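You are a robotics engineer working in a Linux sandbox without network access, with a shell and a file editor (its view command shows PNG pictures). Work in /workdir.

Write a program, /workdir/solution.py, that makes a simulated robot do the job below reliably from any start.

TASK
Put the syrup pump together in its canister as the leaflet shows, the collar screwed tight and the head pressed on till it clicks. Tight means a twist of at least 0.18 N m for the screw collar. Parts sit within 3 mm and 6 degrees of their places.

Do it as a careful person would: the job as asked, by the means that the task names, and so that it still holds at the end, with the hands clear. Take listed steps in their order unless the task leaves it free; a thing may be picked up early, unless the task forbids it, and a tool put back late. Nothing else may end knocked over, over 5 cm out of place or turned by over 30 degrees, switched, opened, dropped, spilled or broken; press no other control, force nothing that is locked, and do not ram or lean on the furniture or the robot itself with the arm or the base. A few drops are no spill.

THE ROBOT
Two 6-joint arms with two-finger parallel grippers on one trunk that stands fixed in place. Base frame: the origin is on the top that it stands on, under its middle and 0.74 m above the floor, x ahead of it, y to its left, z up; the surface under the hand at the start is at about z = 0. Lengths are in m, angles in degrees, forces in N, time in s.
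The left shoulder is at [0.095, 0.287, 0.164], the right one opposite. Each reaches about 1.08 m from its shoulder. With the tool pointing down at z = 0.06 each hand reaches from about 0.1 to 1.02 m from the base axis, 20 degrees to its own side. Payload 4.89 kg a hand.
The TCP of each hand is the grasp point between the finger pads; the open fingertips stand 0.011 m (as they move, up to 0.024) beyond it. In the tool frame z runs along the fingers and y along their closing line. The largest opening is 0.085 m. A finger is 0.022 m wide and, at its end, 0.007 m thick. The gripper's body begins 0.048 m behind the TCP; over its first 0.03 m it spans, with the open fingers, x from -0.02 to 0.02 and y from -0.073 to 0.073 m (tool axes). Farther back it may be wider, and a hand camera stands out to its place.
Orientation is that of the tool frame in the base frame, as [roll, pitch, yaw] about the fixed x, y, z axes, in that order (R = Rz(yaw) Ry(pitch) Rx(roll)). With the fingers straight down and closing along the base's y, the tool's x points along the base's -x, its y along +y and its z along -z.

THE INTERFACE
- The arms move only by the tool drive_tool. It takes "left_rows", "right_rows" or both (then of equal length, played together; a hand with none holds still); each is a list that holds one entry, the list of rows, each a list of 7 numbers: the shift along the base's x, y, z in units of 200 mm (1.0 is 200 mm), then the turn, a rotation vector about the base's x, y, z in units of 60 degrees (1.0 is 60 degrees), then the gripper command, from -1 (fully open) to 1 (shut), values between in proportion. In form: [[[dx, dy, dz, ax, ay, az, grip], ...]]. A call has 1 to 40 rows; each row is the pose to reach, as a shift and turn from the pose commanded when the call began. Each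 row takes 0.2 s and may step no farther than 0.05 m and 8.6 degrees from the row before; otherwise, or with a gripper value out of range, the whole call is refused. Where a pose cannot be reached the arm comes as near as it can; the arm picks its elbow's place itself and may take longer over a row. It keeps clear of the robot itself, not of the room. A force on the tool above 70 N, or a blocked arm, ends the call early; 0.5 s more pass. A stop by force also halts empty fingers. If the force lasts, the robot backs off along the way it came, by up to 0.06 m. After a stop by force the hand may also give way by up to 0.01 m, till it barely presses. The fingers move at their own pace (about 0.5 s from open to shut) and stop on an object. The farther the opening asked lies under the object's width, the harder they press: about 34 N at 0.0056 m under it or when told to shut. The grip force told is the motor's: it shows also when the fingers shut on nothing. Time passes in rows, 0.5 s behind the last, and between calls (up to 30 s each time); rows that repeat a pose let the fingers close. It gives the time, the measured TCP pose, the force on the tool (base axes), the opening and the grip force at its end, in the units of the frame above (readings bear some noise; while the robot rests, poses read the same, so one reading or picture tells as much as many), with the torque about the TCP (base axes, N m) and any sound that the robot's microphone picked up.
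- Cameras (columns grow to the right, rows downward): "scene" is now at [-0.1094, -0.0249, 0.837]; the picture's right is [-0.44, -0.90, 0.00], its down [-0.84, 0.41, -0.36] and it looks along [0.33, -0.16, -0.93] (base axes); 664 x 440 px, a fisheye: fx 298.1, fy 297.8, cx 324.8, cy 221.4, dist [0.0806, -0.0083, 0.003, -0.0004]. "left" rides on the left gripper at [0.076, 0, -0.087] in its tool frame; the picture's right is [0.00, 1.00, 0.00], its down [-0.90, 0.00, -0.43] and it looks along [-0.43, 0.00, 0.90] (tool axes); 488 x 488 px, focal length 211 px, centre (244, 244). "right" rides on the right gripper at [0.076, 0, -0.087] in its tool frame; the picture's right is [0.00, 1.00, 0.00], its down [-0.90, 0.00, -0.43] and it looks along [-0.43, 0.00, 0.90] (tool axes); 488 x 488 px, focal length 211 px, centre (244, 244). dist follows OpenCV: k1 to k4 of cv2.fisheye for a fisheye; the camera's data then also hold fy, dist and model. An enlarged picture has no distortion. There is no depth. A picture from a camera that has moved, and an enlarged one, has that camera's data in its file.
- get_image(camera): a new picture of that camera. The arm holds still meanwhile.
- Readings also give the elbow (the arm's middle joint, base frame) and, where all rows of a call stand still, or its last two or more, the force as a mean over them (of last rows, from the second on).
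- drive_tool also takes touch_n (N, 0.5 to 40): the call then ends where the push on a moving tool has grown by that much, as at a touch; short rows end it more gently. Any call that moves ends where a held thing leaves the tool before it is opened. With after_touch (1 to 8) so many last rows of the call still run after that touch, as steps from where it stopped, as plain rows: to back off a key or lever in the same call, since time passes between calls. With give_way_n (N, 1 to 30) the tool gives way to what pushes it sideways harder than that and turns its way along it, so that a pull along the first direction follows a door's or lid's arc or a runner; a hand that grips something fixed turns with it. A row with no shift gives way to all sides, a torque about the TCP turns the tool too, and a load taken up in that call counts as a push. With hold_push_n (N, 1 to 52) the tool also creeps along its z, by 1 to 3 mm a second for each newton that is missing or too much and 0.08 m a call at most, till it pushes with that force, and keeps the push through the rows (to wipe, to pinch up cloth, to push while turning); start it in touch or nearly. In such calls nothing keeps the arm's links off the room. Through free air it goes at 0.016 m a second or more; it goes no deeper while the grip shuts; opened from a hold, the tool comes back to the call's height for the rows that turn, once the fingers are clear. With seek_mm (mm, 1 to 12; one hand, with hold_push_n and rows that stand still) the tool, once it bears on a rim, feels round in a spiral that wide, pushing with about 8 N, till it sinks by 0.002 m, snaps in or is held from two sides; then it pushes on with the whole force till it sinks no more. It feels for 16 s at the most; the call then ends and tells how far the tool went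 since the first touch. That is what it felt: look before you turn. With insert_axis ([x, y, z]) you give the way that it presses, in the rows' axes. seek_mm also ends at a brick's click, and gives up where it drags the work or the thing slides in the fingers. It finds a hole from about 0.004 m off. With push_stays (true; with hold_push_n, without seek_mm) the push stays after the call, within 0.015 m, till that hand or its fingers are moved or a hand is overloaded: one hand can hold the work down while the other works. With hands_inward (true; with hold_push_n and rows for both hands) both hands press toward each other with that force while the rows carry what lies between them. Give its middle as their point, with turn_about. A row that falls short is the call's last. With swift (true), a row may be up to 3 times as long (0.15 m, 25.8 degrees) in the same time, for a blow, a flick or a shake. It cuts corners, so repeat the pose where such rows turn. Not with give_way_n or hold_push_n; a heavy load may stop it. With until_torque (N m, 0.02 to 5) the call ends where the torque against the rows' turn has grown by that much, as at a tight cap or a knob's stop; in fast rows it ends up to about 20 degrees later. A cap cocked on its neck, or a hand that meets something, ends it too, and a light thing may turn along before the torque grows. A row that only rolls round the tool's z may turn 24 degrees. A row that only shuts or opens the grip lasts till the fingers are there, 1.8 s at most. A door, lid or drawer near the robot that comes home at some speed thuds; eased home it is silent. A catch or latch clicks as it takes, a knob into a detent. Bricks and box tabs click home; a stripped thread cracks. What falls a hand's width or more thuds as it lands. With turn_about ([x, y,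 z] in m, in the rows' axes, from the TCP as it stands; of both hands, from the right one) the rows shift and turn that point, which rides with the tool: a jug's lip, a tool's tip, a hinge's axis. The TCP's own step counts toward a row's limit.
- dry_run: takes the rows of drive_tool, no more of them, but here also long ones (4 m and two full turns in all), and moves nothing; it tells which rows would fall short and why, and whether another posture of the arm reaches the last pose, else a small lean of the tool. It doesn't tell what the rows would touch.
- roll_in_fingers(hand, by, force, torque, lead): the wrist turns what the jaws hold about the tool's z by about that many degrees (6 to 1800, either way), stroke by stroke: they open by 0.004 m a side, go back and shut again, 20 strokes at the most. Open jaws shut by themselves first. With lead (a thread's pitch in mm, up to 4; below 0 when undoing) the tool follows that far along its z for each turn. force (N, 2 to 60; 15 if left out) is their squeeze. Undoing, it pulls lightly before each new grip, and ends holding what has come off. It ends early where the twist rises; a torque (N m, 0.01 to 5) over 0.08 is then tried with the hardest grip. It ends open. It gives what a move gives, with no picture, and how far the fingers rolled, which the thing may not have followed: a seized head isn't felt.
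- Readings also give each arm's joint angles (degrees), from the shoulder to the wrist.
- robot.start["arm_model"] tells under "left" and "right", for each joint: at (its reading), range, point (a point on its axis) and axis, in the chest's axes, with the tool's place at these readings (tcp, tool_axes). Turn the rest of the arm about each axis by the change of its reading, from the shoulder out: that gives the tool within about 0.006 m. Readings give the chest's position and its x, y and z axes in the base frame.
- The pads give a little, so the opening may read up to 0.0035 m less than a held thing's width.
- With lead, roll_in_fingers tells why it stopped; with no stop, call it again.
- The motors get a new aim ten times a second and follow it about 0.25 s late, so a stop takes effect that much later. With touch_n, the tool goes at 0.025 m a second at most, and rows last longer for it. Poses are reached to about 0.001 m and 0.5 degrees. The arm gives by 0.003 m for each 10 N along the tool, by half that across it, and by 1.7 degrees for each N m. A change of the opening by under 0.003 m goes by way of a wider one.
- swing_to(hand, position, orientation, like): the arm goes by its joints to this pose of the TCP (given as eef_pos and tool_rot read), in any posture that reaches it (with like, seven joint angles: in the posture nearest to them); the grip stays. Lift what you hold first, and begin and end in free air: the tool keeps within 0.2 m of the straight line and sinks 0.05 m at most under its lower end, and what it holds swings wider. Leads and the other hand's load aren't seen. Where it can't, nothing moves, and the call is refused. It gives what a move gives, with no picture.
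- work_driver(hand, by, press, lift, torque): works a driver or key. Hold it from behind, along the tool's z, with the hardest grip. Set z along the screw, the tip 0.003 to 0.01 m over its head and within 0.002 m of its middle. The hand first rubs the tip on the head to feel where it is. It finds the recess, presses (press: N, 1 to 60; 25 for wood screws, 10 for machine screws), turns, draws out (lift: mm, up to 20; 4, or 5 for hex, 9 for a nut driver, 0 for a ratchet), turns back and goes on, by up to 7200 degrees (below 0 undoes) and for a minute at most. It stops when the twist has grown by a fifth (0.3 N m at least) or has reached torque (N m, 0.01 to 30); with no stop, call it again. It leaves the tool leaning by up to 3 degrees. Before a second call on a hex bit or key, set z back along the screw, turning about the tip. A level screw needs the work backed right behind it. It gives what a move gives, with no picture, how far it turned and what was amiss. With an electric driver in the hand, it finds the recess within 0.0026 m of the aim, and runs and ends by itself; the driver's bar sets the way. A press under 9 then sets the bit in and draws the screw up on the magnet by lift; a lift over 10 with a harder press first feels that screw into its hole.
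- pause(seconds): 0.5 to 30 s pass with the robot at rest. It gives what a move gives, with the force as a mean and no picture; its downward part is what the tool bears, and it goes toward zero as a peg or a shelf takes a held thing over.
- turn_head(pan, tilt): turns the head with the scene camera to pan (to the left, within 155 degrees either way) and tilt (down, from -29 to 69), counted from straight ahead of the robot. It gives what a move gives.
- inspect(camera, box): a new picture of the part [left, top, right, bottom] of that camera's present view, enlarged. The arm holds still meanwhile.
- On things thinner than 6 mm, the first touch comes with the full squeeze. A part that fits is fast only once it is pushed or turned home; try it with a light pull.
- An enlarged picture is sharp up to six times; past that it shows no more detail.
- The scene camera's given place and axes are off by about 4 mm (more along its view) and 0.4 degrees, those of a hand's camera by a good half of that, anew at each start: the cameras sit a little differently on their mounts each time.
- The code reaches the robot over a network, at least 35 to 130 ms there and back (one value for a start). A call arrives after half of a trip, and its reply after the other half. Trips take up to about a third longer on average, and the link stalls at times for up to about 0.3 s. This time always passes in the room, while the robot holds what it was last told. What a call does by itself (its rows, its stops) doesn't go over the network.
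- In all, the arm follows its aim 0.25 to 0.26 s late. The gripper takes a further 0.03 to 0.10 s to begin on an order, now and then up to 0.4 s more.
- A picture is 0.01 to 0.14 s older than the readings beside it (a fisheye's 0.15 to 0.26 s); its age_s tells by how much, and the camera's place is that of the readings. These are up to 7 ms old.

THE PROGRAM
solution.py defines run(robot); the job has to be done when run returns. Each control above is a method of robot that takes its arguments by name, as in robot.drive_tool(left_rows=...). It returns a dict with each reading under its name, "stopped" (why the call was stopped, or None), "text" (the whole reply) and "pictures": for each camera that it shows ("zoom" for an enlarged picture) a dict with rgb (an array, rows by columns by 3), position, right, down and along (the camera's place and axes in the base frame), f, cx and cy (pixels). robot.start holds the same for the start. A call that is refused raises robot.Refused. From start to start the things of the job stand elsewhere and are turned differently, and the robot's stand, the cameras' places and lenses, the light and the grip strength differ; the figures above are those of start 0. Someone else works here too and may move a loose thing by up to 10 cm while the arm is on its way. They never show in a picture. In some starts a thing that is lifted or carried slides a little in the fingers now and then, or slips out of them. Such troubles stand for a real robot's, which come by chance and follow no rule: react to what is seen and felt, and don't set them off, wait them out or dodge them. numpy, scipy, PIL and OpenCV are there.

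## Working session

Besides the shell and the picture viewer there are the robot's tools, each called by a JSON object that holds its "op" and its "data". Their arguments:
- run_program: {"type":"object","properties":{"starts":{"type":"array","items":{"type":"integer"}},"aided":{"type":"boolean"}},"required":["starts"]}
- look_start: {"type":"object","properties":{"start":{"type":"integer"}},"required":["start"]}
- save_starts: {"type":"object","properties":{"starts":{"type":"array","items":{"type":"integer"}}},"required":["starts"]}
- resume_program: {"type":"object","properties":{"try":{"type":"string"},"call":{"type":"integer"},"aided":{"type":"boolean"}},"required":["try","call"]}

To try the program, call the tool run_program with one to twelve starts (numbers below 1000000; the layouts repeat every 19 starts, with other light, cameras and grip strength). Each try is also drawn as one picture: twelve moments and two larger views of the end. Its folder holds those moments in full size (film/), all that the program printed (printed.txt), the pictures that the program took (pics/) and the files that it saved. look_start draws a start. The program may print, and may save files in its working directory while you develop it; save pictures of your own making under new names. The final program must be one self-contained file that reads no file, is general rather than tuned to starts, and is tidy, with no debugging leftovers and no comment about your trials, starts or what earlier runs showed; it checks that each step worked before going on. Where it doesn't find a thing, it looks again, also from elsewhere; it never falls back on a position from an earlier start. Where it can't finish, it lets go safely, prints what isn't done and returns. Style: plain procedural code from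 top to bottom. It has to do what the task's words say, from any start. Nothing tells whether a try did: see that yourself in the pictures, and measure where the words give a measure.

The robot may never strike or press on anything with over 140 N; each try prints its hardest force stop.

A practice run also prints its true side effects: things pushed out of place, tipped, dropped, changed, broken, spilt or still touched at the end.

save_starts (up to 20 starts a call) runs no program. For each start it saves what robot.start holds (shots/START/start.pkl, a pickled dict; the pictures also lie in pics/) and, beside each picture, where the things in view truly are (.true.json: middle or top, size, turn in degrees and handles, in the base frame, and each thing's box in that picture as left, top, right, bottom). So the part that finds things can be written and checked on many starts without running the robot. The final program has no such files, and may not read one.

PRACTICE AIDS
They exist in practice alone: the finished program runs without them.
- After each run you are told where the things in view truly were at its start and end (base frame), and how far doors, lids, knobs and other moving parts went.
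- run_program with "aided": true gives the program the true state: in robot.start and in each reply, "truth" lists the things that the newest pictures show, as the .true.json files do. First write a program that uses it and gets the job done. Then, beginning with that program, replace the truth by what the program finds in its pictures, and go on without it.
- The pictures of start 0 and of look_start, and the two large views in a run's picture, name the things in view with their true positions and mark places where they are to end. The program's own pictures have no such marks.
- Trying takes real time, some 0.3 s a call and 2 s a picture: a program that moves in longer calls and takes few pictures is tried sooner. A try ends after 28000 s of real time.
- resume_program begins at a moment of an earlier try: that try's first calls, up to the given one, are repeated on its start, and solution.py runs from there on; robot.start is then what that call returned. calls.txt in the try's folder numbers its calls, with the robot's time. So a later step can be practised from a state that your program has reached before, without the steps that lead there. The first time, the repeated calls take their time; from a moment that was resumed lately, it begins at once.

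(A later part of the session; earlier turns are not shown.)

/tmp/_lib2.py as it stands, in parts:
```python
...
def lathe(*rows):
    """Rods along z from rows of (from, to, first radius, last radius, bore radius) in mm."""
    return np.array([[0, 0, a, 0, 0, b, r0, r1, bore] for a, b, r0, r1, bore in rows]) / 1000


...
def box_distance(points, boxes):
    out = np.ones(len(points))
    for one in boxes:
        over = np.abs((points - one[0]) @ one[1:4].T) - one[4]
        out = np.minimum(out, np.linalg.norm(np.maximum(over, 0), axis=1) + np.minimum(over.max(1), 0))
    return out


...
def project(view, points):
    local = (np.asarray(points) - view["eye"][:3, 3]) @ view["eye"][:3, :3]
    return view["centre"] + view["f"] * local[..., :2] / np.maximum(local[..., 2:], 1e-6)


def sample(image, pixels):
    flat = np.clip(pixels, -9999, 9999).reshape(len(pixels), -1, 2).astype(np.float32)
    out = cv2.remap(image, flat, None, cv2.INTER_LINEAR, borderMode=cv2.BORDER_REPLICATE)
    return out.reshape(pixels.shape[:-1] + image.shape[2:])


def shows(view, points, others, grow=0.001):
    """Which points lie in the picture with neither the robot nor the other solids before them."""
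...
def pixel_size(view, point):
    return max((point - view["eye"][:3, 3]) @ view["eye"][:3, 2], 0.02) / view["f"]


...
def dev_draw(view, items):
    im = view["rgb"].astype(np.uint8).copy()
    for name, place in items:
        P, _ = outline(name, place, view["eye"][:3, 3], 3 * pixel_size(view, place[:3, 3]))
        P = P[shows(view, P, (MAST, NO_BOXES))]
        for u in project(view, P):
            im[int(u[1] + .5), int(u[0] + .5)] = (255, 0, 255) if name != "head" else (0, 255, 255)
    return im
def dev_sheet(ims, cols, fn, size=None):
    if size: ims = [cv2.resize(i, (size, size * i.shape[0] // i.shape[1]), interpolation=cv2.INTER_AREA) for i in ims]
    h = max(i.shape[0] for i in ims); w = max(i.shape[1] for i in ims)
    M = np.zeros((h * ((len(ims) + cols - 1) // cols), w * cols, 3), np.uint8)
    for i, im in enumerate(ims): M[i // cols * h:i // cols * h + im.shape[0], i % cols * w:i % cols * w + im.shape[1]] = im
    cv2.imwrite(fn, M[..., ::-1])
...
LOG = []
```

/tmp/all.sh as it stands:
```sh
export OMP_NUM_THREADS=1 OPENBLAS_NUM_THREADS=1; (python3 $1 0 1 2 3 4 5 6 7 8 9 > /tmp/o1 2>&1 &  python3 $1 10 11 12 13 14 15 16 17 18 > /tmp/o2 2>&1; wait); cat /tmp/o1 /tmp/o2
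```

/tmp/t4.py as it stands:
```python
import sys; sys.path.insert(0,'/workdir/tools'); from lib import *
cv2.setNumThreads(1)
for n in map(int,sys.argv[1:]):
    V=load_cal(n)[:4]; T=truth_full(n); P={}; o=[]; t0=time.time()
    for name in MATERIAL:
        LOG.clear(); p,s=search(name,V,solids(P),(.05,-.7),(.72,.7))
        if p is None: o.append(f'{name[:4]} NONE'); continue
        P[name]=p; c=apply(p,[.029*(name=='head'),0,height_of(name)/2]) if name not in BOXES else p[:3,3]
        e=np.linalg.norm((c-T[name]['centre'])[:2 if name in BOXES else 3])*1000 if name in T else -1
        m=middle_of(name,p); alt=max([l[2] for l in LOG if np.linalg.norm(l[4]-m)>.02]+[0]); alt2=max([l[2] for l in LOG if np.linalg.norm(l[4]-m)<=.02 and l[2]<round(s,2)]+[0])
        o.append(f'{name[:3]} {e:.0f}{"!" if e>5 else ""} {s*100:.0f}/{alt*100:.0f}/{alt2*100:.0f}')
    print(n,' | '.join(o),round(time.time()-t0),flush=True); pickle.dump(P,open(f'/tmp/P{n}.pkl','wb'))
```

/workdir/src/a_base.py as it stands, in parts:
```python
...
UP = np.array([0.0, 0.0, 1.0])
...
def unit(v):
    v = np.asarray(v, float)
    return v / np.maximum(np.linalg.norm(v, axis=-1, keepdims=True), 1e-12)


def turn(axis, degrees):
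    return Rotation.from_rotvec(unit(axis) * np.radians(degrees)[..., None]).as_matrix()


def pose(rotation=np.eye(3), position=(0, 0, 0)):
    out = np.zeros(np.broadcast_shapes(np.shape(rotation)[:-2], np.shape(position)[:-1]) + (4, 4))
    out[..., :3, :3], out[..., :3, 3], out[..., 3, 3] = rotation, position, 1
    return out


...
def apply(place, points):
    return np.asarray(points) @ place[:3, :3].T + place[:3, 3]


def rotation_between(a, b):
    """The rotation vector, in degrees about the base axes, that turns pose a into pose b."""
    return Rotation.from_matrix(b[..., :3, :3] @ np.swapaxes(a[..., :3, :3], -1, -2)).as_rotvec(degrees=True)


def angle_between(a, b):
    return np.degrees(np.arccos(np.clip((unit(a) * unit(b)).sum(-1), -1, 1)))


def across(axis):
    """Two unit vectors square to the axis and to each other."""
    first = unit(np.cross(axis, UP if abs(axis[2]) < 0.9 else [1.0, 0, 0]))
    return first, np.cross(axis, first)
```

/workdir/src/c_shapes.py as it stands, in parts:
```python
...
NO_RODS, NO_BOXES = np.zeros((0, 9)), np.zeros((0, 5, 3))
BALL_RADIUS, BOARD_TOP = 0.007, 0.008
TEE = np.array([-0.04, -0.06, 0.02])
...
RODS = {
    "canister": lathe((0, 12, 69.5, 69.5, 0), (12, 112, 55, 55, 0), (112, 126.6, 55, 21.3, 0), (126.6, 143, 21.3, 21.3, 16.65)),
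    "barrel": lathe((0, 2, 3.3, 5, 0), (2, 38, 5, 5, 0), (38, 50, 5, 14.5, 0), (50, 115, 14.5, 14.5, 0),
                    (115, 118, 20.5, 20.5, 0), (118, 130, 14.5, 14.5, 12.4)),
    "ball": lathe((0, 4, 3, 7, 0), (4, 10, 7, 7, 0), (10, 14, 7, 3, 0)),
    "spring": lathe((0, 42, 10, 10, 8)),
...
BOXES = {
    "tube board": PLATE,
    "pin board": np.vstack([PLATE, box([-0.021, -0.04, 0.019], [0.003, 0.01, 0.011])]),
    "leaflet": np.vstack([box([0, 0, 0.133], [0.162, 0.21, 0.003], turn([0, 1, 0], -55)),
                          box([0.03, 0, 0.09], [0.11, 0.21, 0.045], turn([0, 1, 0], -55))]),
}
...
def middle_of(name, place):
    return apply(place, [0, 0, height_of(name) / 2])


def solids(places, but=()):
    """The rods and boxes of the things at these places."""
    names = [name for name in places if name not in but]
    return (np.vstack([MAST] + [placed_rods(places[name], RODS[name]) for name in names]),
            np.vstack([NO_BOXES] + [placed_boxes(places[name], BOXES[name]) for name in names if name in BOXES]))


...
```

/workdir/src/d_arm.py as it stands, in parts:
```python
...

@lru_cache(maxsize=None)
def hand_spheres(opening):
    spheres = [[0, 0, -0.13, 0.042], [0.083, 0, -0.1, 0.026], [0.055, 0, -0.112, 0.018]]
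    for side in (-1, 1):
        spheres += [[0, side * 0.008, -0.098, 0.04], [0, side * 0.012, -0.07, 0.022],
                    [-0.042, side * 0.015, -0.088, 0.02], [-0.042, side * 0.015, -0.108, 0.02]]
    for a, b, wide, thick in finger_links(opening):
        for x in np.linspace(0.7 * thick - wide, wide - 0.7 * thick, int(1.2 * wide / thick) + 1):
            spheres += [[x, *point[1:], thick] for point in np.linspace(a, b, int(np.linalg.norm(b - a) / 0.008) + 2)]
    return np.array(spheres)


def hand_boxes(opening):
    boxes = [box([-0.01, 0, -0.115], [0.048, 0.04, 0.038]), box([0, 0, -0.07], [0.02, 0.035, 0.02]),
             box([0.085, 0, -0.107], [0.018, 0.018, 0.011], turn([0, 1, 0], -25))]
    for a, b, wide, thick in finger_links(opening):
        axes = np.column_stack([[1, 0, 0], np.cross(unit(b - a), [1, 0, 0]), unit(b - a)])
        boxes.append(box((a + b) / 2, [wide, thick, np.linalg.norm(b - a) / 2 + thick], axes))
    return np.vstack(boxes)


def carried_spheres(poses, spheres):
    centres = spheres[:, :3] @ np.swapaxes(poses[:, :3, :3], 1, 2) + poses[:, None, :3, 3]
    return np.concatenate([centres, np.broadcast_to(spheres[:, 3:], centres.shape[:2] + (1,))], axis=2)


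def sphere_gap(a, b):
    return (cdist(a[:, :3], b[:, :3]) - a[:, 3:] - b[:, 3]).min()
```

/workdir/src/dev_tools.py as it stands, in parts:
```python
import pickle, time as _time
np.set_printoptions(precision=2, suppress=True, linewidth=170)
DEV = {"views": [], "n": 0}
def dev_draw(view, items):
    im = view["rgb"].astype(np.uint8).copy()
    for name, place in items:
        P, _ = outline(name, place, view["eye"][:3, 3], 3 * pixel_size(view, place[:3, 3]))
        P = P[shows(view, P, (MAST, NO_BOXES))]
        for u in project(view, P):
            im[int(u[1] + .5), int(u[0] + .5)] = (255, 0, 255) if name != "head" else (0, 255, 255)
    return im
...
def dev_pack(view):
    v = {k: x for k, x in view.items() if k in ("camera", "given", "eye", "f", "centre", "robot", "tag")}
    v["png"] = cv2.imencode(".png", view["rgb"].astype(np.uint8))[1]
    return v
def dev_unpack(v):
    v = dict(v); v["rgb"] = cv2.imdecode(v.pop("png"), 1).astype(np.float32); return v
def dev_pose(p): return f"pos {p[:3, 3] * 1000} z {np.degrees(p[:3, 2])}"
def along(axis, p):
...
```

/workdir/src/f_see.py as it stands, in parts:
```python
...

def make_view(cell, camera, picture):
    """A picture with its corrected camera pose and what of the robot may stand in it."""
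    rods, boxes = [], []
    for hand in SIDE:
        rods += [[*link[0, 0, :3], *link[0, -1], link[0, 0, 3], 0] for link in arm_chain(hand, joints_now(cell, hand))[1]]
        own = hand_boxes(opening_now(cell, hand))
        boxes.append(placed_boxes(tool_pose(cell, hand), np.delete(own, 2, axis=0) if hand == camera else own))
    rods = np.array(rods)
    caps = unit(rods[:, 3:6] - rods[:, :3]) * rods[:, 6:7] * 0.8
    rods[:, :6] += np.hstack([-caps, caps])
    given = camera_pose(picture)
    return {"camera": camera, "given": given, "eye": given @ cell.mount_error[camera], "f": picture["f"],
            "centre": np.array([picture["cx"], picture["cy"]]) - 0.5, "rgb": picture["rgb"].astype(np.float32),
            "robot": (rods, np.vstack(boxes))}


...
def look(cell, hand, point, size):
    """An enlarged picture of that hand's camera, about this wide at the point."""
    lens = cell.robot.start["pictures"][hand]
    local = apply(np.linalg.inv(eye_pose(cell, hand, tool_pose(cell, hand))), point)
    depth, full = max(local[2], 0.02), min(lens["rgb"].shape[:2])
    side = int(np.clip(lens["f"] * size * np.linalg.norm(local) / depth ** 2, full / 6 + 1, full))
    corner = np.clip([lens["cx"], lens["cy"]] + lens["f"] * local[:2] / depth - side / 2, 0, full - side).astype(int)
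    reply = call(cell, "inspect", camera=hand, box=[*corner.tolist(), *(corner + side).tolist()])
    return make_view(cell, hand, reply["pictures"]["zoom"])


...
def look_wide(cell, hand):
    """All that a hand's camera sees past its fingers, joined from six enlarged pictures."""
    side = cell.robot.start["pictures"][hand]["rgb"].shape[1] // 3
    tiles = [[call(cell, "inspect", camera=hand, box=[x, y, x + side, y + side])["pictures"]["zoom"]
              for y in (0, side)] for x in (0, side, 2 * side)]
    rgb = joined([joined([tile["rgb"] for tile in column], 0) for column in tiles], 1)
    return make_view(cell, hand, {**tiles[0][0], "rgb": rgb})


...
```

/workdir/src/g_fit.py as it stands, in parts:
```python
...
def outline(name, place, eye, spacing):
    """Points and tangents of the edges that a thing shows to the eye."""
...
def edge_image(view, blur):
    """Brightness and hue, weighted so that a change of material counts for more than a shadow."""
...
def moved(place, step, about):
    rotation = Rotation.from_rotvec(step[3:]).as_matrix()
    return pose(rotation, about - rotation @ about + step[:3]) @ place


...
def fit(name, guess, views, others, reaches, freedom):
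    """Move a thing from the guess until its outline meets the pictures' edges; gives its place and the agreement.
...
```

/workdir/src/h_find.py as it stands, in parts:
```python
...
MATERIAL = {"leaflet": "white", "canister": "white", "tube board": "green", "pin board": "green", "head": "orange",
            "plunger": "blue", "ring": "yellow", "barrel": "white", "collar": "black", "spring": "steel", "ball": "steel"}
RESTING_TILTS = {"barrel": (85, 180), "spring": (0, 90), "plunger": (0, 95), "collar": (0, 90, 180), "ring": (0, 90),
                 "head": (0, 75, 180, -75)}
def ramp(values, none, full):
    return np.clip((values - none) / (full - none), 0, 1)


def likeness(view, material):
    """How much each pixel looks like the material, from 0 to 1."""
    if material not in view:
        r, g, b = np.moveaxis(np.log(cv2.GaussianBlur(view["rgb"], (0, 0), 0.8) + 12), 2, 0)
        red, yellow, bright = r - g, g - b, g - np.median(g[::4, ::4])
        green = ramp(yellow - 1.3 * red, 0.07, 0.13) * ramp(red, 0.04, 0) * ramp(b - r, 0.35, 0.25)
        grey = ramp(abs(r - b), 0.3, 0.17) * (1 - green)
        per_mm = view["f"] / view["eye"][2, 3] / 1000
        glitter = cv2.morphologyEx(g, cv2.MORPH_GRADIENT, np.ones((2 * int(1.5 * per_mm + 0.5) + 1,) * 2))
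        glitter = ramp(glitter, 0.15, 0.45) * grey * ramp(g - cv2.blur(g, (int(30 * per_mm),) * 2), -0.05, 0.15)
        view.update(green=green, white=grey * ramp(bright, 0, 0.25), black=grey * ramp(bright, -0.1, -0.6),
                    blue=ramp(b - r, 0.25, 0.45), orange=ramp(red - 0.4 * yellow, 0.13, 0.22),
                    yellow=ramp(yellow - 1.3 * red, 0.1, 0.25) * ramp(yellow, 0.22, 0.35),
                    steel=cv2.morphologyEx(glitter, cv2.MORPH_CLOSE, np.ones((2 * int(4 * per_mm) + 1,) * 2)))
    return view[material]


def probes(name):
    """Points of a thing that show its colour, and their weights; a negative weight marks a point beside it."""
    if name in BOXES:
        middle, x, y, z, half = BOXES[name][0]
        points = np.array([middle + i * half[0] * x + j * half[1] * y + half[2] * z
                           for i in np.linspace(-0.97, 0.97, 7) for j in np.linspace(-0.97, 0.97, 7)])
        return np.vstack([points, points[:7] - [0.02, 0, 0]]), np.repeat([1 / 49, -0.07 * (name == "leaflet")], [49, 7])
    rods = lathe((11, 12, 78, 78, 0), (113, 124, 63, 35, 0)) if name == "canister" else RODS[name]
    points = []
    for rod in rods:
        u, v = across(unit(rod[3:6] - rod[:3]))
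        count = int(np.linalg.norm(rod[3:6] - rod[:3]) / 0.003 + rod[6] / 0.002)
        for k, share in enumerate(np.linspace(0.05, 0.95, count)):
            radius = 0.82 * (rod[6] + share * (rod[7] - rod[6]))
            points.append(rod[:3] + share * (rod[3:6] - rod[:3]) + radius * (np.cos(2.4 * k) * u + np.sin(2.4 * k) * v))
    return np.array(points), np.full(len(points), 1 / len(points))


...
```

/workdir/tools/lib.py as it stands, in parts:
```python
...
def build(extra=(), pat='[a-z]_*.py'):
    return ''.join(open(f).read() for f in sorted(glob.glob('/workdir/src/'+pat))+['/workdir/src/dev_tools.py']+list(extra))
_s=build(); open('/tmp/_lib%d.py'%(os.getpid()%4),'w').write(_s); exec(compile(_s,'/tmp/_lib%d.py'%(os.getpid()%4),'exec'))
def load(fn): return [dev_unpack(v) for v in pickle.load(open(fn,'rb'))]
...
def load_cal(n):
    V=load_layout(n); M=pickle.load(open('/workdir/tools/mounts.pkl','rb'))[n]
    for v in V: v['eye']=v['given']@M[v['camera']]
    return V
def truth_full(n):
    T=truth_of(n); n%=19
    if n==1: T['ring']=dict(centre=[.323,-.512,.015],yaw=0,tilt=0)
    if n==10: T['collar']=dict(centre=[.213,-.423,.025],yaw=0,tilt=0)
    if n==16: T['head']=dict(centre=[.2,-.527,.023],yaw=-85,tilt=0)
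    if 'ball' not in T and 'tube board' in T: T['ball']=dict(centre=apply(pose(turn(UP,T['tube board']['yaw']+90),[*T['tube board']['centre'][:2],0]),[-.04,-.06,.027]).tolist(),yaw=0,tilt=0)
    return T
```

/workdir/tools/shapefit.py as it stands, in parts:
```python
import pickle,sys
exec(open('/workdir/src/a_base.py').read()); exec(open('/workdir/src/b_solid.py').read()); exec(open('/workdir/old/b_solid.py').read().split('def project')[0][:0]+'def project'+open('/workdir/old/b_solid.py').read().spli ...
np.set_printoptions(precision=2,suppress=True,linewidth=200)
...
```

```bash
cd /workdir; python3 - <<'E'
s=open('src/h_find.py').read()
a=s.index('def probes(')
s=s[:a]+'''@lru_cache(maxsize=None)
def probes(name):
    """Points spread over the part of a thing that shows its colour."""
    if name in BOXES:
        middle, x, y, z, half = BOXES[name][0]
        return np.array([middle + i * half[0] * x + j * half[1] * y + half[2] * z
                         for i in np.linspace(-0.95, 0.95, 6) for j in np.linspace(-0.95, 0.95, 6)])
    points = []
    for rod in lathe((11, 12, 78, 78, 0), (113, 124, 63, 35, 0)) if name == "canister" else RODS[name]:
        u, v = across(unit(rod[3:6] - rod[:3]))
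        count = int(np.linalg.norm(rod[3:6] - rod[:3]) / 0.003 + rod[6] / 0.002)
        for k, share in enumerate(np.linspace(0.05, 0.95, count)):
            radius = 0.82 * (rod[6] + share * (rod[7] - rod[6]))
            points.append(rod[:3] + share * (rod[3:6] - rod[:3]) + radius * (np.cos(2.4 * k) * u + np.sin(2.4 * k) * v))
    return np.array(points)


def size_of(name):
    return np.linalg.norm(probes(name) - probes(name).mean(0), axis=1).mean()


def colour_share(name, place, places, views, others):
    """For places near this one, how much of the thing would have its colour in the pictures."""
    total, count = np.zeros(len(places)), 0.2 * len(probes(name))
    for view in views:
        points = probes(name)[shows(view, apply(place, probes(name)), others)]
        if len(points):
            total += sample(likeness(view, MATERIAL[name]), project(view, apply(places, points))).sum(1)
            count += len(points)
    return total / count


def edge_maps(view, shrink):
    """For eight directions, how near each pixel of the shrunk picture is to an edge that runs that way."""
    key = ("directions", shrink)
    if key not in view:
        image = cv2.resize(edge_image(view, 0.8), None, fx=1 / shrink, fy=1 / shrink, interpolation=cv2.INTER_AREA)
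        down, right = np.gradient(image, axis=(0, 1))
        doubled = -((right + 1j * down) ** 2).sum(-1)
        strength, angle = ramp(np.sqrt(np.abs(doubled)), 1.5 * shrink ** 0.4, 6 * shrink ** 0.4), np.angle(doubled)
        maps = [(255 * strength * ramp(np.cos(angle - k * np.pi / 4), 0.6, 0.92)).astype(np.uint8) for k in range(8)]
        view[key] = np.dstack([cv2.GaussianBlur(cv2.dilate(one, np.ones((3, 3))), (0, 0), 1.3) for one in maps])
    return view[key]


def edge_share(name, place, places, views, others, slack):
    """For places near this one, how much of the thing's outline would lie within the slack of an edge."""
    total, count = np.zeros(len(places)), 10
    for view in views:
        points, tangents = outline(name, place, view["eye"][:3, 3], size_of(name) / 6)
        shown = shows(view, points, others)
        if shown.sum() > 3:
            points, tangents = points[shown], tangents[shown]
            shrink = 1.5 ** max(round(np.log(slack / pixel_size(view, points.mean(0)) / 3) / np.log(1.5)), 0)
            maps = edge_maps(view, shrink)
            right, down = (project(view, points + 0.001 * tangents) - project(view, points)).T
            pixels = (project(view, apply(places @ np.linalg.inv(place), points)) + 0.5) / shrink
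            columns, rows = np.moveaxis(np.clip(pixels, 0, [maps.shape[1] - 1, maps.shape[0] - 1]).astype(int), 2, 0)
            total += maps[rows, columns, np.round(np.arctan2(down, right) * 8 / np.pi).astype(int) % 8].sum(1) / 255
            count += len(points)
    return total / count


def best_of(name, place, places, views, others, slack):
    worth = edge_share(name, place, places, views, others, slack) * (0.2 + colour_share(name, place, places, views, others))
    return worth.max(), places[worth.argmax()]


def home_in(name, guess, views, others, freedom):
    """The place that suits the pictures best within the freedom round a guess, and how sure that is."""
    random, place = np.random.default_rng(0), guess
    slack = max(max(freedom[:3]) / 2, 0.002)
    for narrowing in (1, 0.6, 0.3):
        steps = random.normal(0, narrowing * np.array(freedom), (800, 6)) * np.linspace(0, 1, 800)[:, None] ** 0.2
        if name != "head" and name not in BOXES:
            steps[:, 3:] -= np.outer(steps[:, 3:] @ place[:3, 2], place[:3, 2])
        places = moved(place, steps * [1, 1, 1, *np.radians([1, 1, 1])], apply(place, probes(name).mean(0)))
        place = best_of(name, place, places, views, others, slack * narrowing ** 0.5)[1]
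    place, agreed = fit(name, place, views, others, np.geomspace(slack, 0.001, 5), freedom)
    return place, agreed * (0.2 + colour_share(name, place, place[None], views, others)[0])


def colour_spots(name, views, others, low, high):
    """The spots between two corners of the table where the thing's colour gathers, the best first."""
    size, (rods, boxes) = size_of(name), others
    heights = {"canister": [0.118], "leaflet": [0.133], "plunger": [0.013, 0.042]}.get(name, [0.012, 0.027])
    step = np.clip(size / 5, 0.003, 0.01)
    grid = np.stack(np.meshgrid(np.arange(low[0], high[0], step), np.arange(low[1], high[1], step), heights), -1)
    values = np.array([sample(likeness(view, MATERIAL[name]), project(view, grid)) for view in views])
    likely, shown = values.max(0) > 0.3, np.zeros(values.shape, bool)
    likely[likely] = box_distance(grid[likely], boxes) > (0.03 if name in BOXES else 0)
    others = (rods + [0, 0, 0, 0, 0, 0, 0.003, 0.003, -1], boxes)
    for k, view in enumerate(views):
        shown[k][likely] = np.concatenate([shows(view, part, others, 0.004) for part in np.array_split(grid[likely], 9)])
    worth = ((values * shown).sum(0) / (shown.sum(0) + 0.7)) ** 2
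    if name not in BOXES:
        worth = cv2.morphologyEx(worth, cv2.MORPH_TOPHAT, np.ones((2 * int(1.3 * RODS[name][:, 6].max() / step) + 3,) * 2))
    worth, spots = np.atleast_3d(cv2.GaussianBlur(worth, (0, 0), 0.4 * size / step)), []
    least = max(0.002, 0.2 * worth.max())
    while len(spots) < 6 and worth.max() > least:
        spots.append(grid[np.unravel_index(worth.argmax(), worth.shape)])
        worth[np.linalg.norm((grid - spots[-1])[..., :2], axis=-1) < 1.2 * size + 0.005] = 0
    return spots


def resting_guesses(name, spot, views, others):
    """For each way that the thing can rest, its best places round a spot, as (worth, place)."""
    slack = np.clip(size_of(name) / 12, 0.002, 0.008)
    steps = np.arange(-0.7 * size_of(name) - 0.003, 0.7 * size_of(name) + 0.003, 1.3 * slack)
    middles = np.stack(np.meshgrid(spot[0] + steps, spot[1] + steps, BOARD_TOP / 2), -1).reshape(-1, 3)
    middles[:, 2] = BOARD_TOP * (box_distance(middles, others[1]) < 0.003) * (name in RESTING_TILTS) - 0.001
    rims = np.zeros((1, 3)) if name in BOXES else load_rims(name)
    guesses = []
    for tilt in RESTING_TILTS.get(name, [0]):
        yaws = range(0, 360, 8) if tilt % 180 or name == "head" else range(-44, 45, 4) if name in BOXES else [0]
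        rotations = turn(UP, np.array(yaws)) @ turn([1, 0, 0], tilt)
        places = np.array([pose(r, middles - [*(r @ probes(name).mean(0))[:2], (rims @ r[2]).min()]) for r in rotations])
        shares = colour_share(name, places[0, len(middles) // 2], places.reshape(-1, 4, 4), views, others)
        shares = shares.reshape(places.shape[:2])
        found = [best_of(name, row[share.argmax()], row[share >= 0.7 * shares.max()], views, others, slack)
                 for row, share in zip(places, shares) if share.max() >= 0.8 * shares.max()]
        found.sort(key=lambda one: -one[0])
        unlike = [one for one in found if np.linalg.norm(rotation_between(one[1], found[0][1])) > 45]
        guesses += found[:1] + unlike[:1]
    if "board" in name:
        return [(guesses[0][0], guesses[0][1] @ pose(turn(UP, angle))) for angle in range(0, 360, 90)]
    return guesses


def freedom_of(name):
    if name == "ball":
        return [0.003, 0.003, 0.002, 0.01, 0.01, 0.01]
    return [0.004, 0.004, 0.004, 8, 8, 8] if name in RESTING_TILTS else [0.01, 0.01, 0.001, 0.01, 0.01, 3]


def search(name, views, others, low, high):
    """The best place for the thing between two corners of the table, and how sure that is."""
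    spots = colour_spots(name, views, others, low, high)
    guesses = sorted((one for spot in spots for one in resting_guesses(name, spot, views, others)), key=lambda one: -one[0])
    found = [home_in(name, place, views, others, freedom_of(name)) for worth, place in guesses[:5] if worth > 0.6 * guesses[0][0]]
    LOG.extend((round(g[0], 2), 0, round(s, 2), int(angle_between(p[:3, 2], UP)), middle_of(name, p)) for g, (p, s) in zip(guesses, found))
    return max(found, key=lambda one: one[1], default=(None, 0.0))
'''
s=s.replace('''RESTING_TILTS = {"barrel"''','''RESTING_TILTS = {"ball": (0,), "barrel"''')
open('src/h_find.py','w').write(s)
s=open('src/a_base.py').read()
s=s.replace("    return np.asarray(points) @ place[:3, :3].T + place[:3, 3]","    shift = place[:3, 3] if place.ndim == 2 else place[:, None, :3, 3]\n    return np.asarray(points) @ np.swapaxes(place[..., :3, :3], -1, -2) + shift")
open('src/a_base.py','w').write(s)
s=open('src/g_fit.py').read()
s=s.replace("rotation = Rotation.from_rotvec(step[3:]).as_matrix()\n    return pose(rotation, about - rotation @ about + step[:3]) @ place","rotation = Rotation.from_rotvec(step[..., 3:]).as_matrix()\n    return pose(rotation, about - rotation @ about + step[..., :3]) @ place")
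open('src/g_fit.py','w').write(s)
s=open('src/c_shapes.py').read()
s+='''

def load_rims(name):
    """Points round the rims of a thing."""
    angles = np.radians(np.arange(0, 360, 15))[:, None]
    rims = []
    for rod in RODS[name]:
        u, v = across(unit(rod[3:6] - rod[:3]))
        rims += [centre + radius * (np.cos(angles) * u + np.sin(angles) * v) for centre, radius in ((rod[:3], rod[6]), (rod[3:6], rod[7]))]
    return np.vstack(rims)
'''
open('src/c_shapes.py','w').write(s)
s=open('/tmp/t4.py').read()
s=s.replace("p,s=search(name,V,solids(P),(.05,-.7),(.72,.7))","p,s=search(name,V,solids(P),(.05,-.7),(.72,.7))\n        if name=='ball': p,s=home_in(name,P['tube board']@pose(position=TEE),V,solids(P),freedom_of(name))")
open('/tmp/t4.py','w').write(s)
E
bash /tmp/all.sh /tmp/t4.py
```

```text
0 lea 1 50/0/47 | can 2 55/0/0 | tub 1 66/0/37 | pin 0 64/0/53 | hea 2 73/0/0 | plu 1 58/0/0 | rin 1 56/0/55 | bar 1 55/0/0 | col 1 52/0/0 | spr 2 48/0/0 | bal 5 19/23/18 25
1 lea 1 57/0/53 | can 2 66/0/0 | tub 1 57/0/31 | pin 1 55/0/48 | hea 2 84/0/81 | plu 3 66/0/28 | rin 1 78/0/0 | bar 1 44/0/0 | col 1 69/0/0 | spr 2 56/0/55 | bal 8! 27/31/24 24
2 lea 5 53/0/42 | can 2 66/0/0 | tub 1 70/0/40 | pin 0 61/0/49 | hea 1 80/0/0 | plu 2 69/0/0 | rin 2 61/0/57 | bar 1 60/0/0 | col 1 45/0/0 | spr 3 47/0/46 | bal 6! 21/30/0 24
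3 lea 1 51/0/47 | can 3 66/0/0 | tub 1 69/0/37 | pin 2 69/0/58 | hea 2 77/0/0 | plu 3 71/0/0 | rin 3 91/0/90 | bar 2 63/24/0 | col 2 64/0/0 | spr 2 59/0/0 | bal 7! 23/27/0 24
4 lea 5 56/0/55 | can 3 69/0/0 | tub 2 72/0/36 | pin 2 71/0/69 | hea 2 76/0/0 | plu 2 69/0/0 | rin 2 68/0/0 | bar 2 68/0/0 | col 2 56/0/0 | spr 2 54/0/0 | bal 4 20/20/11 31
5 lea 3 49/0/48 | can 2 56/0/0 | tub 2 56/0/30 | pin 1 51/0/41 | hea 1 58/0/57 | plu 2 70/0/0 | rin 1 52/0/51 | bar 3 46/25/0 | col 2 47/0/0 | spr 3 57/0/0 | bal 1 24/28/0 27
6 lea 2 60/0/59 | can 1 69/0/0 | tub 1 70/0/69 | pin 1 50/0/40 | hea 1 76/0/0 | plu 1 75/0/0 | rin 1 66/0/65 | bar 0 67/0/0 | col 2 65/0/0 | spr 1 44/0/0 | bal 4 22/37/18 26
7 lea 4 39/0/0 | can 2 59/0/0 | tub 1 72/0/39 | pin -1 69/0/64 | hea 1 81/0/80 | plu 0 67/0/0 | rin 1 86/0/85 | bar 1 45/35/0 | col 2 53/0/0 | spr 1 55/0/0 | bal 5! 23/27/0 30
8 lea 3 53/33/52 | can 1 73/0/0 | tub 1 70/0/69 | pin 1 55/0/44 | hea 1 86/0/58 | plu 1 76/0/0 | rin 1 86/0/0 | bar 1 57/0/0 | col 2 65/0/0 | spr 1 50/0/0 | bal 3 23/26/22 27
9 lea 2 45/0/44 | can 2 53/0/0 | tub 1 61/0/35 | pin 1 64/0/62 | hea 1 83/0/31 | plu 3 59/0/0 | rin 0 53/0/52 | bar 2 57/0/0 | col 2 53/0/51 | spr 1 49/0/0 | bal 7! 19/14/0 26
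10 lea 1 56/37/0 | can 3 58/0/0 | tub -1 67/0/39 | pin 2 72/0/60 | hea 3 84/0/57 | plu 2 70/0/0 | rin 2 48/0/0 | bar 2 62/0/0 | col 5 67/0/0 | spr 3 45/0/0 | bal -1 18/22/0 30
11 lea 3 47/31/0 | can 2 62/0/0 | tub 0 69/0/38 | pin 1 62/0/50 | hea 1 74/0/44 | plu 1 74/0/29 | rin 1 75/0/0 | bar 1 59/0/0 | col 1 51/0/0 | spr 1 55/0/0 | bal 2 19/26/18 27
12 lea 2 54/30/0 | can 3 64/0/0 | tub 0 57/0/33 | pin 2 52/0/42 | hea 3 75/0/74 | plu 4 66/0/0 | rin 2 73/0/72 | bar 2 62/0/0 | col 2 56/0/34 | spr 2 52/0/0 | bal 3 19/31/0 37
13 lea 7! 38/26/0 | can 1 42/0/0 | tub 2 60/0/31 | pin 0 51/0/43 | hea 2 66/0/65 | plu 2 46/0/0 | rin 2 58/0/0 | bar 3 48/0/0 | col 1 38/0/0 | spr 3 56/0/0 | bal 7! 18/19/0 25
14 lea 1 56/0/53 | can 2 56/0/0 | tub 1 60/0/35 | pin 1 60/0/50 | hea 3 74/0/53 | plu 2 60/0/0 | rin 1 73/0/0 | bar 1 58/0/0 | col 1 65/0/0 | spr 1 46/0/0 | bal 2 30/32/29 33
15 lea 2 53/40/0 | can 2 71/0/0 | tub 1 71/0/39 | pin 1 60/0/45 | hea 1 67/0/62 | plu 2 78/0/0 | rin 1 91/0/89 | bar 2 51/21/0 | col 1 48/25/21 | spr 2 41/0/0 | bal 6! 20/31/17 27
16 lea 1 53/0/51 | can 2 77/0/0 | tub 1 73/0/38 | pin 0 72/0/59 | hea 2 73/0/44 | plu 0 76/0/0 | rin 1 51/0/50 | bar 1 72/0/0 | col 2 49/0/0 | spr 1 57/0/0 | bal 7! 25/14/24 25
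17 lea 4 39/27/0 | can 2 52/0/0 | tub 0 66/0/35 | pin 1 64/36/50 | hea 3 76/0/0 | plu 2 54/0/0 | rin 2 64/0/63 | bar 2 51/0/0 | col 2 45/0/0 | spr 1 53/0/0 | bal 5 24/29/0 29
18 lea 3 38/26/0 | can 2 41/0/0 | tub 1 63/0/32 | pin 1 45/0/44 | hea 4 57/0/56 | plu 3 58/0/0 | rin 1 71/0/69 | bar 2 58/0/0 | col 2 37/0/0 | spr 2 45/0/0 | bal 5 19/23/0 28
```

```bash
cd /workdir; python3 - <<'E'
s=open('src/h_find.py').read()
a=s.index('def likeness('); b=s.index('@lru_cache')
s=s[:a]+'''def likeness(view, material):
    """How much each pixel looks like the material, from 0 to 1."""
    if material not in view:
        logs = np.log(cv2.GaussianBlur(view["rgb"], (0, 0), 0.8) + 12)
        r, g, b = np.moveaxis(logs, 2, 0)
        red, yellow, bright = r - g, g - b, g - np.median(g[::4, ::4])
        green = ramp(yellow - 1.3 * red, 0.07, 0.13) * ramp(red, 0.04, 0) * ramp(b - r, 0.35, 0.25)
        grey = ramp(abs(r - b), 0.3, 0.17) * (1 - green)
        mm = view["pixels per mm"]
        contrast = cv2.morphologyEx(logs, cv2.MORPH_GRADIENT, square(1.3 * mm)).max(-1)
        wire = ramp(contrast, 0.15, 0.45) * grey * ramp(g - cv2.blur(g, square(15 * mm).shape), -0.05, 0.15)
        glitter = ramp(contrast, 0.1, 0.3) * (1 - 0.8 * green)
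        distance = np.hypot(*(np.indices(square(11 * mm).shape) - len(square(11 * mm)) // 2)) / mm
        disc, around = distance < 5.5, (distance > 7.5) & (distance < 11)
        view.update(green=green, white=grey * ramp(bright, 0, 0.25), black=grey * ramp(bright, -0.1, -0.6),
                    blue=ramp(b - r, 0.25, 0.45), orange=ramp(red - 0.4 * yellow, 0.13, 0.22),
                    yellow=ramp(yellow - 1.3 * red, 0.1, 0.25) * ramp(yellow, 0.22, 0.35),
                    wire=cv2.morphologyEx(wire, cv2.MORPH_CLOSE, square(3.5 * mm)),
                    mirror=np.maximum(cv2.filter2D(glitter, -1, disc / disc.sum() - around / around.sum()), 0))
    return view[material]


'''+s[b:]
s=s.replace('def likeness(','''def square(reach):
    return np.ones((2 * max(round(reach), 1) + 1,) * 2, np.uint8)


def likeness(''',1).replace('"spring": "steel", "ball": "steel"','"spring": "wire", "ball": "mirror"').replace('"ball": (0,), ','')
a=s.index('def colour_spots('); b=s.index('def resting_guesses')
s=s[:a]+'''def colour_at(name, grid, views, others):
    """How much each point of a grid has the thing's colour in the pictures that show it."""
    rods, boxes = others
    values = np.array([sample(likeness(view, MATERIAL[name]), project(view, grid)) for view in views])
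    likely, shown = values.max(0) > 0.3, np.zeros(values.shape, bool)
    likely[likely] = box_distance(grid[likely], boxes) > (0.03 if name in BOXES else 0)
    others = (rods + [0, 0, 0, 0, 0, 0, 0.003, 0.003, -1], boxes)
    for k, view in enumerate(views):
        shown[k][likely] = np.concatenate([shows(view, part, others, 0.004) for part in np.array_split(grid[likely], 9)])
    return (values * shown).sum(0) / (shown.sum(0) + 0.7)


def floor_grid(xs, ys, others):
    """A grid of points that lie on the table or on a board."""
    grid = np.stack(np.meshgrid(xs, ys, BOARD_TOP / 2), -1)[:, :, 0]
    grid[..., 2] = TABLE + BOARD_TOP * (box_distance(grid.reshape(-1, 3), others[1]) < 0.003).reshape(grid.shape[:2])
    return grid


def colour_spots(name, views, others, low, high):
    """The spots between two corners of the table where the thing's colour gathers, the best first."""
    size = size_of(name)
    heights = {"canister": [0.118], "leaflet": [0.133], "plunger": [0.013, 0.042]}.get(name, [0.012, 0.027])
    step = np.clip(size / 5, 0.003, 0.01)
    grid = np.stack(np.meshgrid(np.arange(low[0], high[0], step), np.arange(low[1], high[1], step), heights), -1)
    worth = colour_at(name, grid, views, others) ** 2
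    if name not in BOXES:
        worth = cv2.morphologyEx(worth, cv2.MORPH_TOPHAT, square(1.3 * RODS[name][:, 6].max() / step + 0.5))
    worth, spots = np.atleast_3d(cv2.GaussianBlur(worth, (0, 0), 0.4 * size / step)), []
    least = max(0.002, 0.2 * worth.max())
    while len(spots) < 6 and worth.max() > least:
        spots.append(grid[np.unravel_index(worth.argmax(), worth.shape)])
        worth[np.linalg.norm((grid - spots[-1])[..., :2], axis=-1) < 1.2 * size + 0.005] = 0
    return spots


'''+s[b:]
s=s.replace('''    middles = np.stack(np.meshgrid(spot[0] + steps, spot[1] + steps, BOARD_TOP / 2), -1).reshape(-1, 3)
    middles[:, 2] = BOARD_TOP * (box_distance(middles, others[1]) < 0.003) * (name in RESTING_TILTS) - 0.001
''','''    middles = floor_grid(spot[0] + steps, spot[1] + steps, others).reshape(-1, 3)
''')
s=s.replace('''    if name == "ball":
        return [0.003, 0.003, 0.002, 0.01, 0.01, 0.01]
''','')
s+='''

def search_ball(views, others, low, high, tee):
    """The ball mirrors the room, so it shows as a small round patch of strong contrasts with hardly a rim."""
    step = 0.002 if high[0] - low[0] > 0.1 else 0.0005
    grid = floor_grid(np.arange(low[0], high[0], step), np.arange(low[1], high[1], step), others)
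    grid[np.linalg.norm((grid - tee)[..., :2], axis=-1) < 0.01, 2] = tee[2]
    worth = colour_at("ball", grid + 1.3 * BALL_RADIUS * UP, views, others)
    best = np.unravel_index(worth.argmax(), worth.shape)
    LOG.append((0, 0, worth[np.linalg.norm(grid - grid[best], axis=-1) > .02].max(initial=0), 0, np.zeros(3)))
    return pose(position=grid[best]), worth[best]
'''
open('src/h_find.py','w').write(s)
s=open('src/c_shapes.py').read()
s=s.replace("BALL_RADIUS, BOARD_TOP = 0.007, 0.008","TABLE, BALL_RADIUS, BOARD_TOP = -0.001, 0.007, 0.008")
open('src/c_shapes.py','w').write(s)
s=open('src/f_see.py').read()
s=s.replace("def make_view(cell, camera, picture):","def make_view(cell, camera, picture, depth):").replace('''"robot": (rods, np.vstack(boxes))}''','''"robot": (rods, np.vstack(boxes)), "pixels per mm": picture["f"] / depth / 1000}''').replace('reply["pictures"]["zoom"])','reply["pictures"]["zoom"], depth)').replace('"rgb": rgb})','"rgb": rgb}, tiles[0][0]["position"][2])')
open('src/f_see.py','w').write(s)
s=open('src/dev_tools.py').read()
s=s.replace('"robot", "tag")}','"robot", "tag", "pixels per mm")}').replace('''.astype(np.float32); return v''','''.astype(np.float32)
    v.setdefault("pixels per mm", v["f"] / 1000 / (v["eye"][2, 3] if v["tag"] == "wide" else .24)); return v''').replace('view["rgb"].astype(np.uint8)','np.clip(view["rgb"], 0, 255).astype(np.uint8)')
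open('src/dev_tools.py','w').write(s)
E
cat > /tmp/t5.py <<'E'
import sys; sys.path.insert(0,'/workdir/tools'); from lib import *
cv2.setNumThreads(1)
for n in map(int,sys.argv[1:]):
    V=load_cal(n); P=pickle.load(open(f'/tmp/P{n}.pkl','rb')); T=truth_full(n); tee=apply(P['tube board'],TEE); t0=time.time()
    p,s=search_ball(V[:4],solids(P,['ball']),(.05,-.7),(.72,.7),tee); o=[f'ball {(p[:2,3]-tee[:2])*1000} {s:.2f}/{LOG[-1][2]:.2f}']; P['ball']=p
    W=[v for v in V if v['tag']=='ball']; ims=[]
    if W: p,s=search_ball(W,solids(P,['ball']),tee-.03,tee+.03,tee); o.append(f'{(p[:2,3]-tee[:2])*1000} {s:.2f}'); P['ball']=p
    for name in RESTING_TILTS:
        W=[v for v in V if v['tag']==name]
        if not W: continue
        p,s=home_in(name,P[name],W,solids(P,[name]),freedom_of(name)); o.append(f'{name[:3]} {np.linalg.norm(middle_of(name,p)-middle_of(name,P[name]))*1000:.1f} {angle_between(p[:3,2],P[name][:3,2]):.0f} t{angle_between(p[:3,2],UP):.0f}/{T[name]["tilt"]} {s*100:.0f}'); P[name]=p
    print(n,'|'.join(o),round(time.time()-t0),flush=True); pickle.dump(P,open(f'/workdir/tools/P{n}.pkl','wb'))
E
sed -i 's/precision=2/precision=1/' src/dev_tools.py; bash /tmp/all.sh /tmp/t5.py
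```

```text
0 ball [ 0.6 -1.9] 0.59/0.38|[-1.   0.5] 0.57|bar 0.5 0 t86/85 62|spr 1.1 3 t1/0 54|plu 0.9 1 t95/95 67|col 0.7 1 t0/0 54|rin 0.6 1 t1/0 62|hea 1.2 1 t1/0 85 3
1 ball [ 0.9 -0.3] 0.52/0.41|[-1.5  1. ] 0.47|bar 1.2 2 t86/85 63|spr 2.5 1 t1/0 61|plu 1.3 0 t95/95 68|col 0.6 0 t0/0 53|hea 0.7 0 t1/0 74 2
2 ball [-1.  -0.7] 0.59/0.39|[-1.   0.5] 0.54|bar 0.6 0 t93/93 74|spr 2.7 3 t1/0 60|plu 1.2 0 t0/0 66|col 0.9 0 t0/0 30|rin 1.7 19 t1/0 70|hea 0.8 1 t1/0 76 3
3 ball [-0.8 -0.7] 0.58/0.42|[-1.   0.5] 0.52|bar 2.1 0 t91/91 67|spr 1.0 2 t2/0 63|plu 2.2 0 t0/0 61|col 1.4 0 t0/0 57|rin 1.0 1 t0/0 83|hea 1.2 1 t15/14 80 2
4 ball [ 1.1 -1.5] 0.48/0.40|[-0.5  0. ] 0.56|bar 1.5 0 t78/79 70|spr 0.5 1 t1/0 61|plu 0.8 0 t0/0 61|col 1.0 1 t1/0 37|rin 0.9 1 t0/0 75|hea 1.2 2 t1/0 54 2
5 ball [ 0.6 -0.2] 0.45/0.40|[0.5 1. ] 0.57|bar 2.5 1 t79/79 76|spr 2.7 2 t1/0 57|plu 2.3 1 t1/0 61|col 1.2 0 t0/0 56|rin 0.8 0 t1/0 90|hea 1.4 1 t1/0 84 2
6 ball [-0.8 -0.4] 0.52/0.39|[ 0.5 -0.5] 0.52|bar 0.9 0 t85/85 72|spr 3.6 7 t3/0 58|plu 1.1 0 t1/0 66|col 0.4 1 t0/0 54|rin 0.3 1 t1/0 78|hea 0.5 2 t0/0 85 2
7 ball [-0.4 -1.7] 0.52/0.38|bar 0.2 0 t86/85 71|spr 0.4 1 t1/0 59|plu 0.8 0 t0/0 64|col 0.7 1 t1/0 36|rin 0.3 1 t0/0 69|hea 0.7 0 t1/0 90 3
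8 ball [-0.   0.2] 0.52/0.41|[-0.5 -0.5] 0.54|bar 0.4 0 t91/91 71|spr 1.5 3 t2/0 51|plu 1.0 0 t0/0 64|col 0.7 0 t0/0 52|rin 0.7 1 t1/0 89|hea 1.3 0 t1/0 80 3
9 ball [-0.5 -0.2] 0.56/0.42|[-1.  0.] 0.47|bar 1.1 0 t86/85 81|spr 0.9 1 t2/0 60|plu 2.0 1 t0/0 71|col 0.7 1 t1/0 56|rin 0.8 1 t1/0 82|hea 1.3 0 t12/12 80 3
10 ball [ 1.8 -1.6] 0.49/0.46|[0.  0.5] 0.53|bar 1.6 0 t85/85 75|spr 1.3 2 t2/0 56|plu 1.1 0 t0/0 52|col 3.0 0 t0/0 61|rin 0.9 2 t1/0 59|hea 2.1 1 t180/180 86 3
11 ball [ 0.8 -1.4] 0.57/0.38|[ 0.  -1.5] 0.41|bar 0.6 0 t86/85 55|spr 1.2 1 t1/0 51|plu 1.0 0 t95/95 65|col 0.6 0 t1/0 55|rin 0.3 1 t1/0 64|hea 0.5 2 t1/0 81 2
12 ball [-1.3  0.3] 0.48/0.41|[-1.  1.] 0.49|bar 2.3 0 t86/85 61|spr 0.5 1 t2/0 63|plu 4.1 0 t0/0 63|col 0.9 1 t12/11 59|rin 1.0 2 t1/0 71|hea 1.8 1 t10/9 87 3
13 ball [-1.8  0.3] 0.57/0.35|[-2.5  0.5] 0.60|bar 2.7 0 t90/91 67|spr 3.7 1 t1/0 60|plu 1.3 1 t0/0 61|col 0.7 2 t0/0 52|rin 2.1 0 t0/0 91|hea 1.0 1 t1/0 79 2
14 ball [ 0.9 -1.9] 0.43/0.39|[-2. -1.] 0.50|bar 1.7 0 t85/85 70|spr 1.5 2 t1/0 59|plu 0.8 1 t0/0 67|col 0.7 0 t1/0 52|rin 1.8 3 t0/0 54|hea 1.5 0 t1/0 77 2
15 ball [-0.4 -1.1] 0.53/0.38|[-1.5  0. ] 0.50|bar 1.2 0 t91/91 77|spr 1.5 2 t1/0 51|plu 1.1 1 t0/0 68|col 1.1 1 t13/13 35|rin 1.4 1 t0/0 66|hea 1.8 3 t4/4 84 2
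16 ball [ 0.5 -1.7] 0.58/0.40|bar 0.4 0 t91/91 76|spr 2.0 1 t1/0 54|plu 0.4 0 t0/0 69|col 1.2 1 t1/0 38|rin 0.6 1 t1/0 89 2
17 ball [-0.3 -0.5] 0.58/0.40|[-1. -1.] 0.53|bar 2.4 1 t85/85 65|spr 3.4 10 t8/0 41|plu 1.6 1 t1/0 62|col 1.1 2 t0/0 49|rin 1.3 2 t1/0 86|hea 3.1 1 t1/0 82 3
18 ball [-0.4 -1.3] 0.55/0.39|[0.5 0. ] 0.54|bar 1.8 1 t85/85 68|spr 1.6 1 t1/0 59|plu 1.2 1 t0/0 55|col 1.0 1 t1/0 32|rin 0.8 2 t0/0 91|hea 1.1 3 t1/0 74 3
```

```bash
cd /workdir; python3 - <<'E'
s=open('src/h_find.py').read()
s=s.replace('''        glitter = ramp(contrast, 0.1, 0.3) * (1 - 0.8 * green)
''','''        glitter = cv2.blur(ramp(contrast, 0.1, 0.3) * (1 - 0.8 * green), square(mm).shape)
        glitter = cv2.morphologyEx(glitter, cv2.MORPH_OPEN, cv2.getStructuringElement(cv2.MORPH_ELLIPSE, square(3.5 * mm).shape))
''')
open('src/h_find.py','w').write(s)
s=open('/tmp/t5.py').read()
open('/tmp/t6.py','w').write(s.replace("in RESTING_TILTS","in ()").replace("pickle.dump(P,open(f'/workdir/tools/P{n}.pkl','wb'))",""))
E
bash /tmp/all.sh /tmp/t6.py | paste - -
```

```text
0 ball [0.6 0.1] 0.55/0.45|[-1.  0.] 0.56 1	1 ball [ 0.9 -0.3] 0.52/0.43|[-1.  1.] 0.53 1
2 ball [-1.  -0.7] 0.55/0.47|[-1.  0.] 0.51 1	3 ball [-0.8 -0.7] 0.55/0.38|[-1.5  0. ] 0.50 1
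4 ball [ 263.1 -371.5] 0.51/0.45|[-0.5  0. ] 0.56 1	5 ball [ 250.6 -278.2] 0.44/0.42|[0.5 0.5] 0.56 1
6 ball [-0.8 -0.4] 0.47/0.41|[ 0.5 -0.5] 0.50 1	7 ball [-0.4 -1.7] 0.47/0.43 1
8 ball [-0.   0.2] 0.50/0.49|[-0.5 -0.5] 0.46 1	9 ball [-0.5 -0.2] 0.49/0.41|[-1.  -0.5] 0.40 1
10 ball [ 243.8 -399.6] 0.56/0.49|[0. 0.] 0.55 1	11 ball [ 0.8 -1.4] 0.51/0.47|[ 0.  -1.5] 0.27 1
12 ball [ 244.7 -329.7] 0.46/0.45|[-1.   0.5] 0.50 1	13 ball [-1.8  0.3] 0.54/0.39|[-3.   0.5] 0.53 1
14 ball [ 260.9 -369.9] 0.47/0.43|[-2. -1.] 0.49 1	15 ball [-0.4 -1.1] 0.44/0.41|[-2.  0.] 0.31 1
16 ball [ 0.5 -1.7] 0.57/0.40 1	17 ball [-0.3 -0.5] 0.56/0.42|[-1. -1.] 0.47 1
18 ball [-0.4 -1.3] 0.51/0.46|[0.5 0. ] 0.55 1	
```

```bash
cd /workdir; python3 - <<'E'
import sys; sys.path.insert(0,'/workdir/tools'); from lib import *
ims=[]
for n,d in ((4,[.263,-.3715,0]),(10,[.2438,-.3996,0])):
    V=load_cal(n); P=pickle.load(open(f'/workdir/tools/P{n}.pkl','rb')); p=apply(P['tube board'],TEE)+d; p[2]=.008; print(P['leaflet'][:3])
    for k in (0,3) if n==4 else (1,3):
        v=V[k]; im=dev_draw(v,list(P.items())); u=project(v,p); cv2.circle(im,(int(u[0]),int(u[1])),20,(255,0,0),2); ims.append(im); print(shows(v,p[None],solids(P)))
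dev_sheet(ims,2,'/tmp/a.png',1000)
E
```

```text
[[ 1.   0.   0.   0.6]
 [-0.   1.   0.  -0.1]
 [-0.  -0.   1.   0. ]]
[False]
[False]
[[ 1.   0.1 -0.   0.6]
 [-0.1  1.   0.  -0.2]
 [ 0.  -0.   1.   0. ]]
[False]
[False]
```

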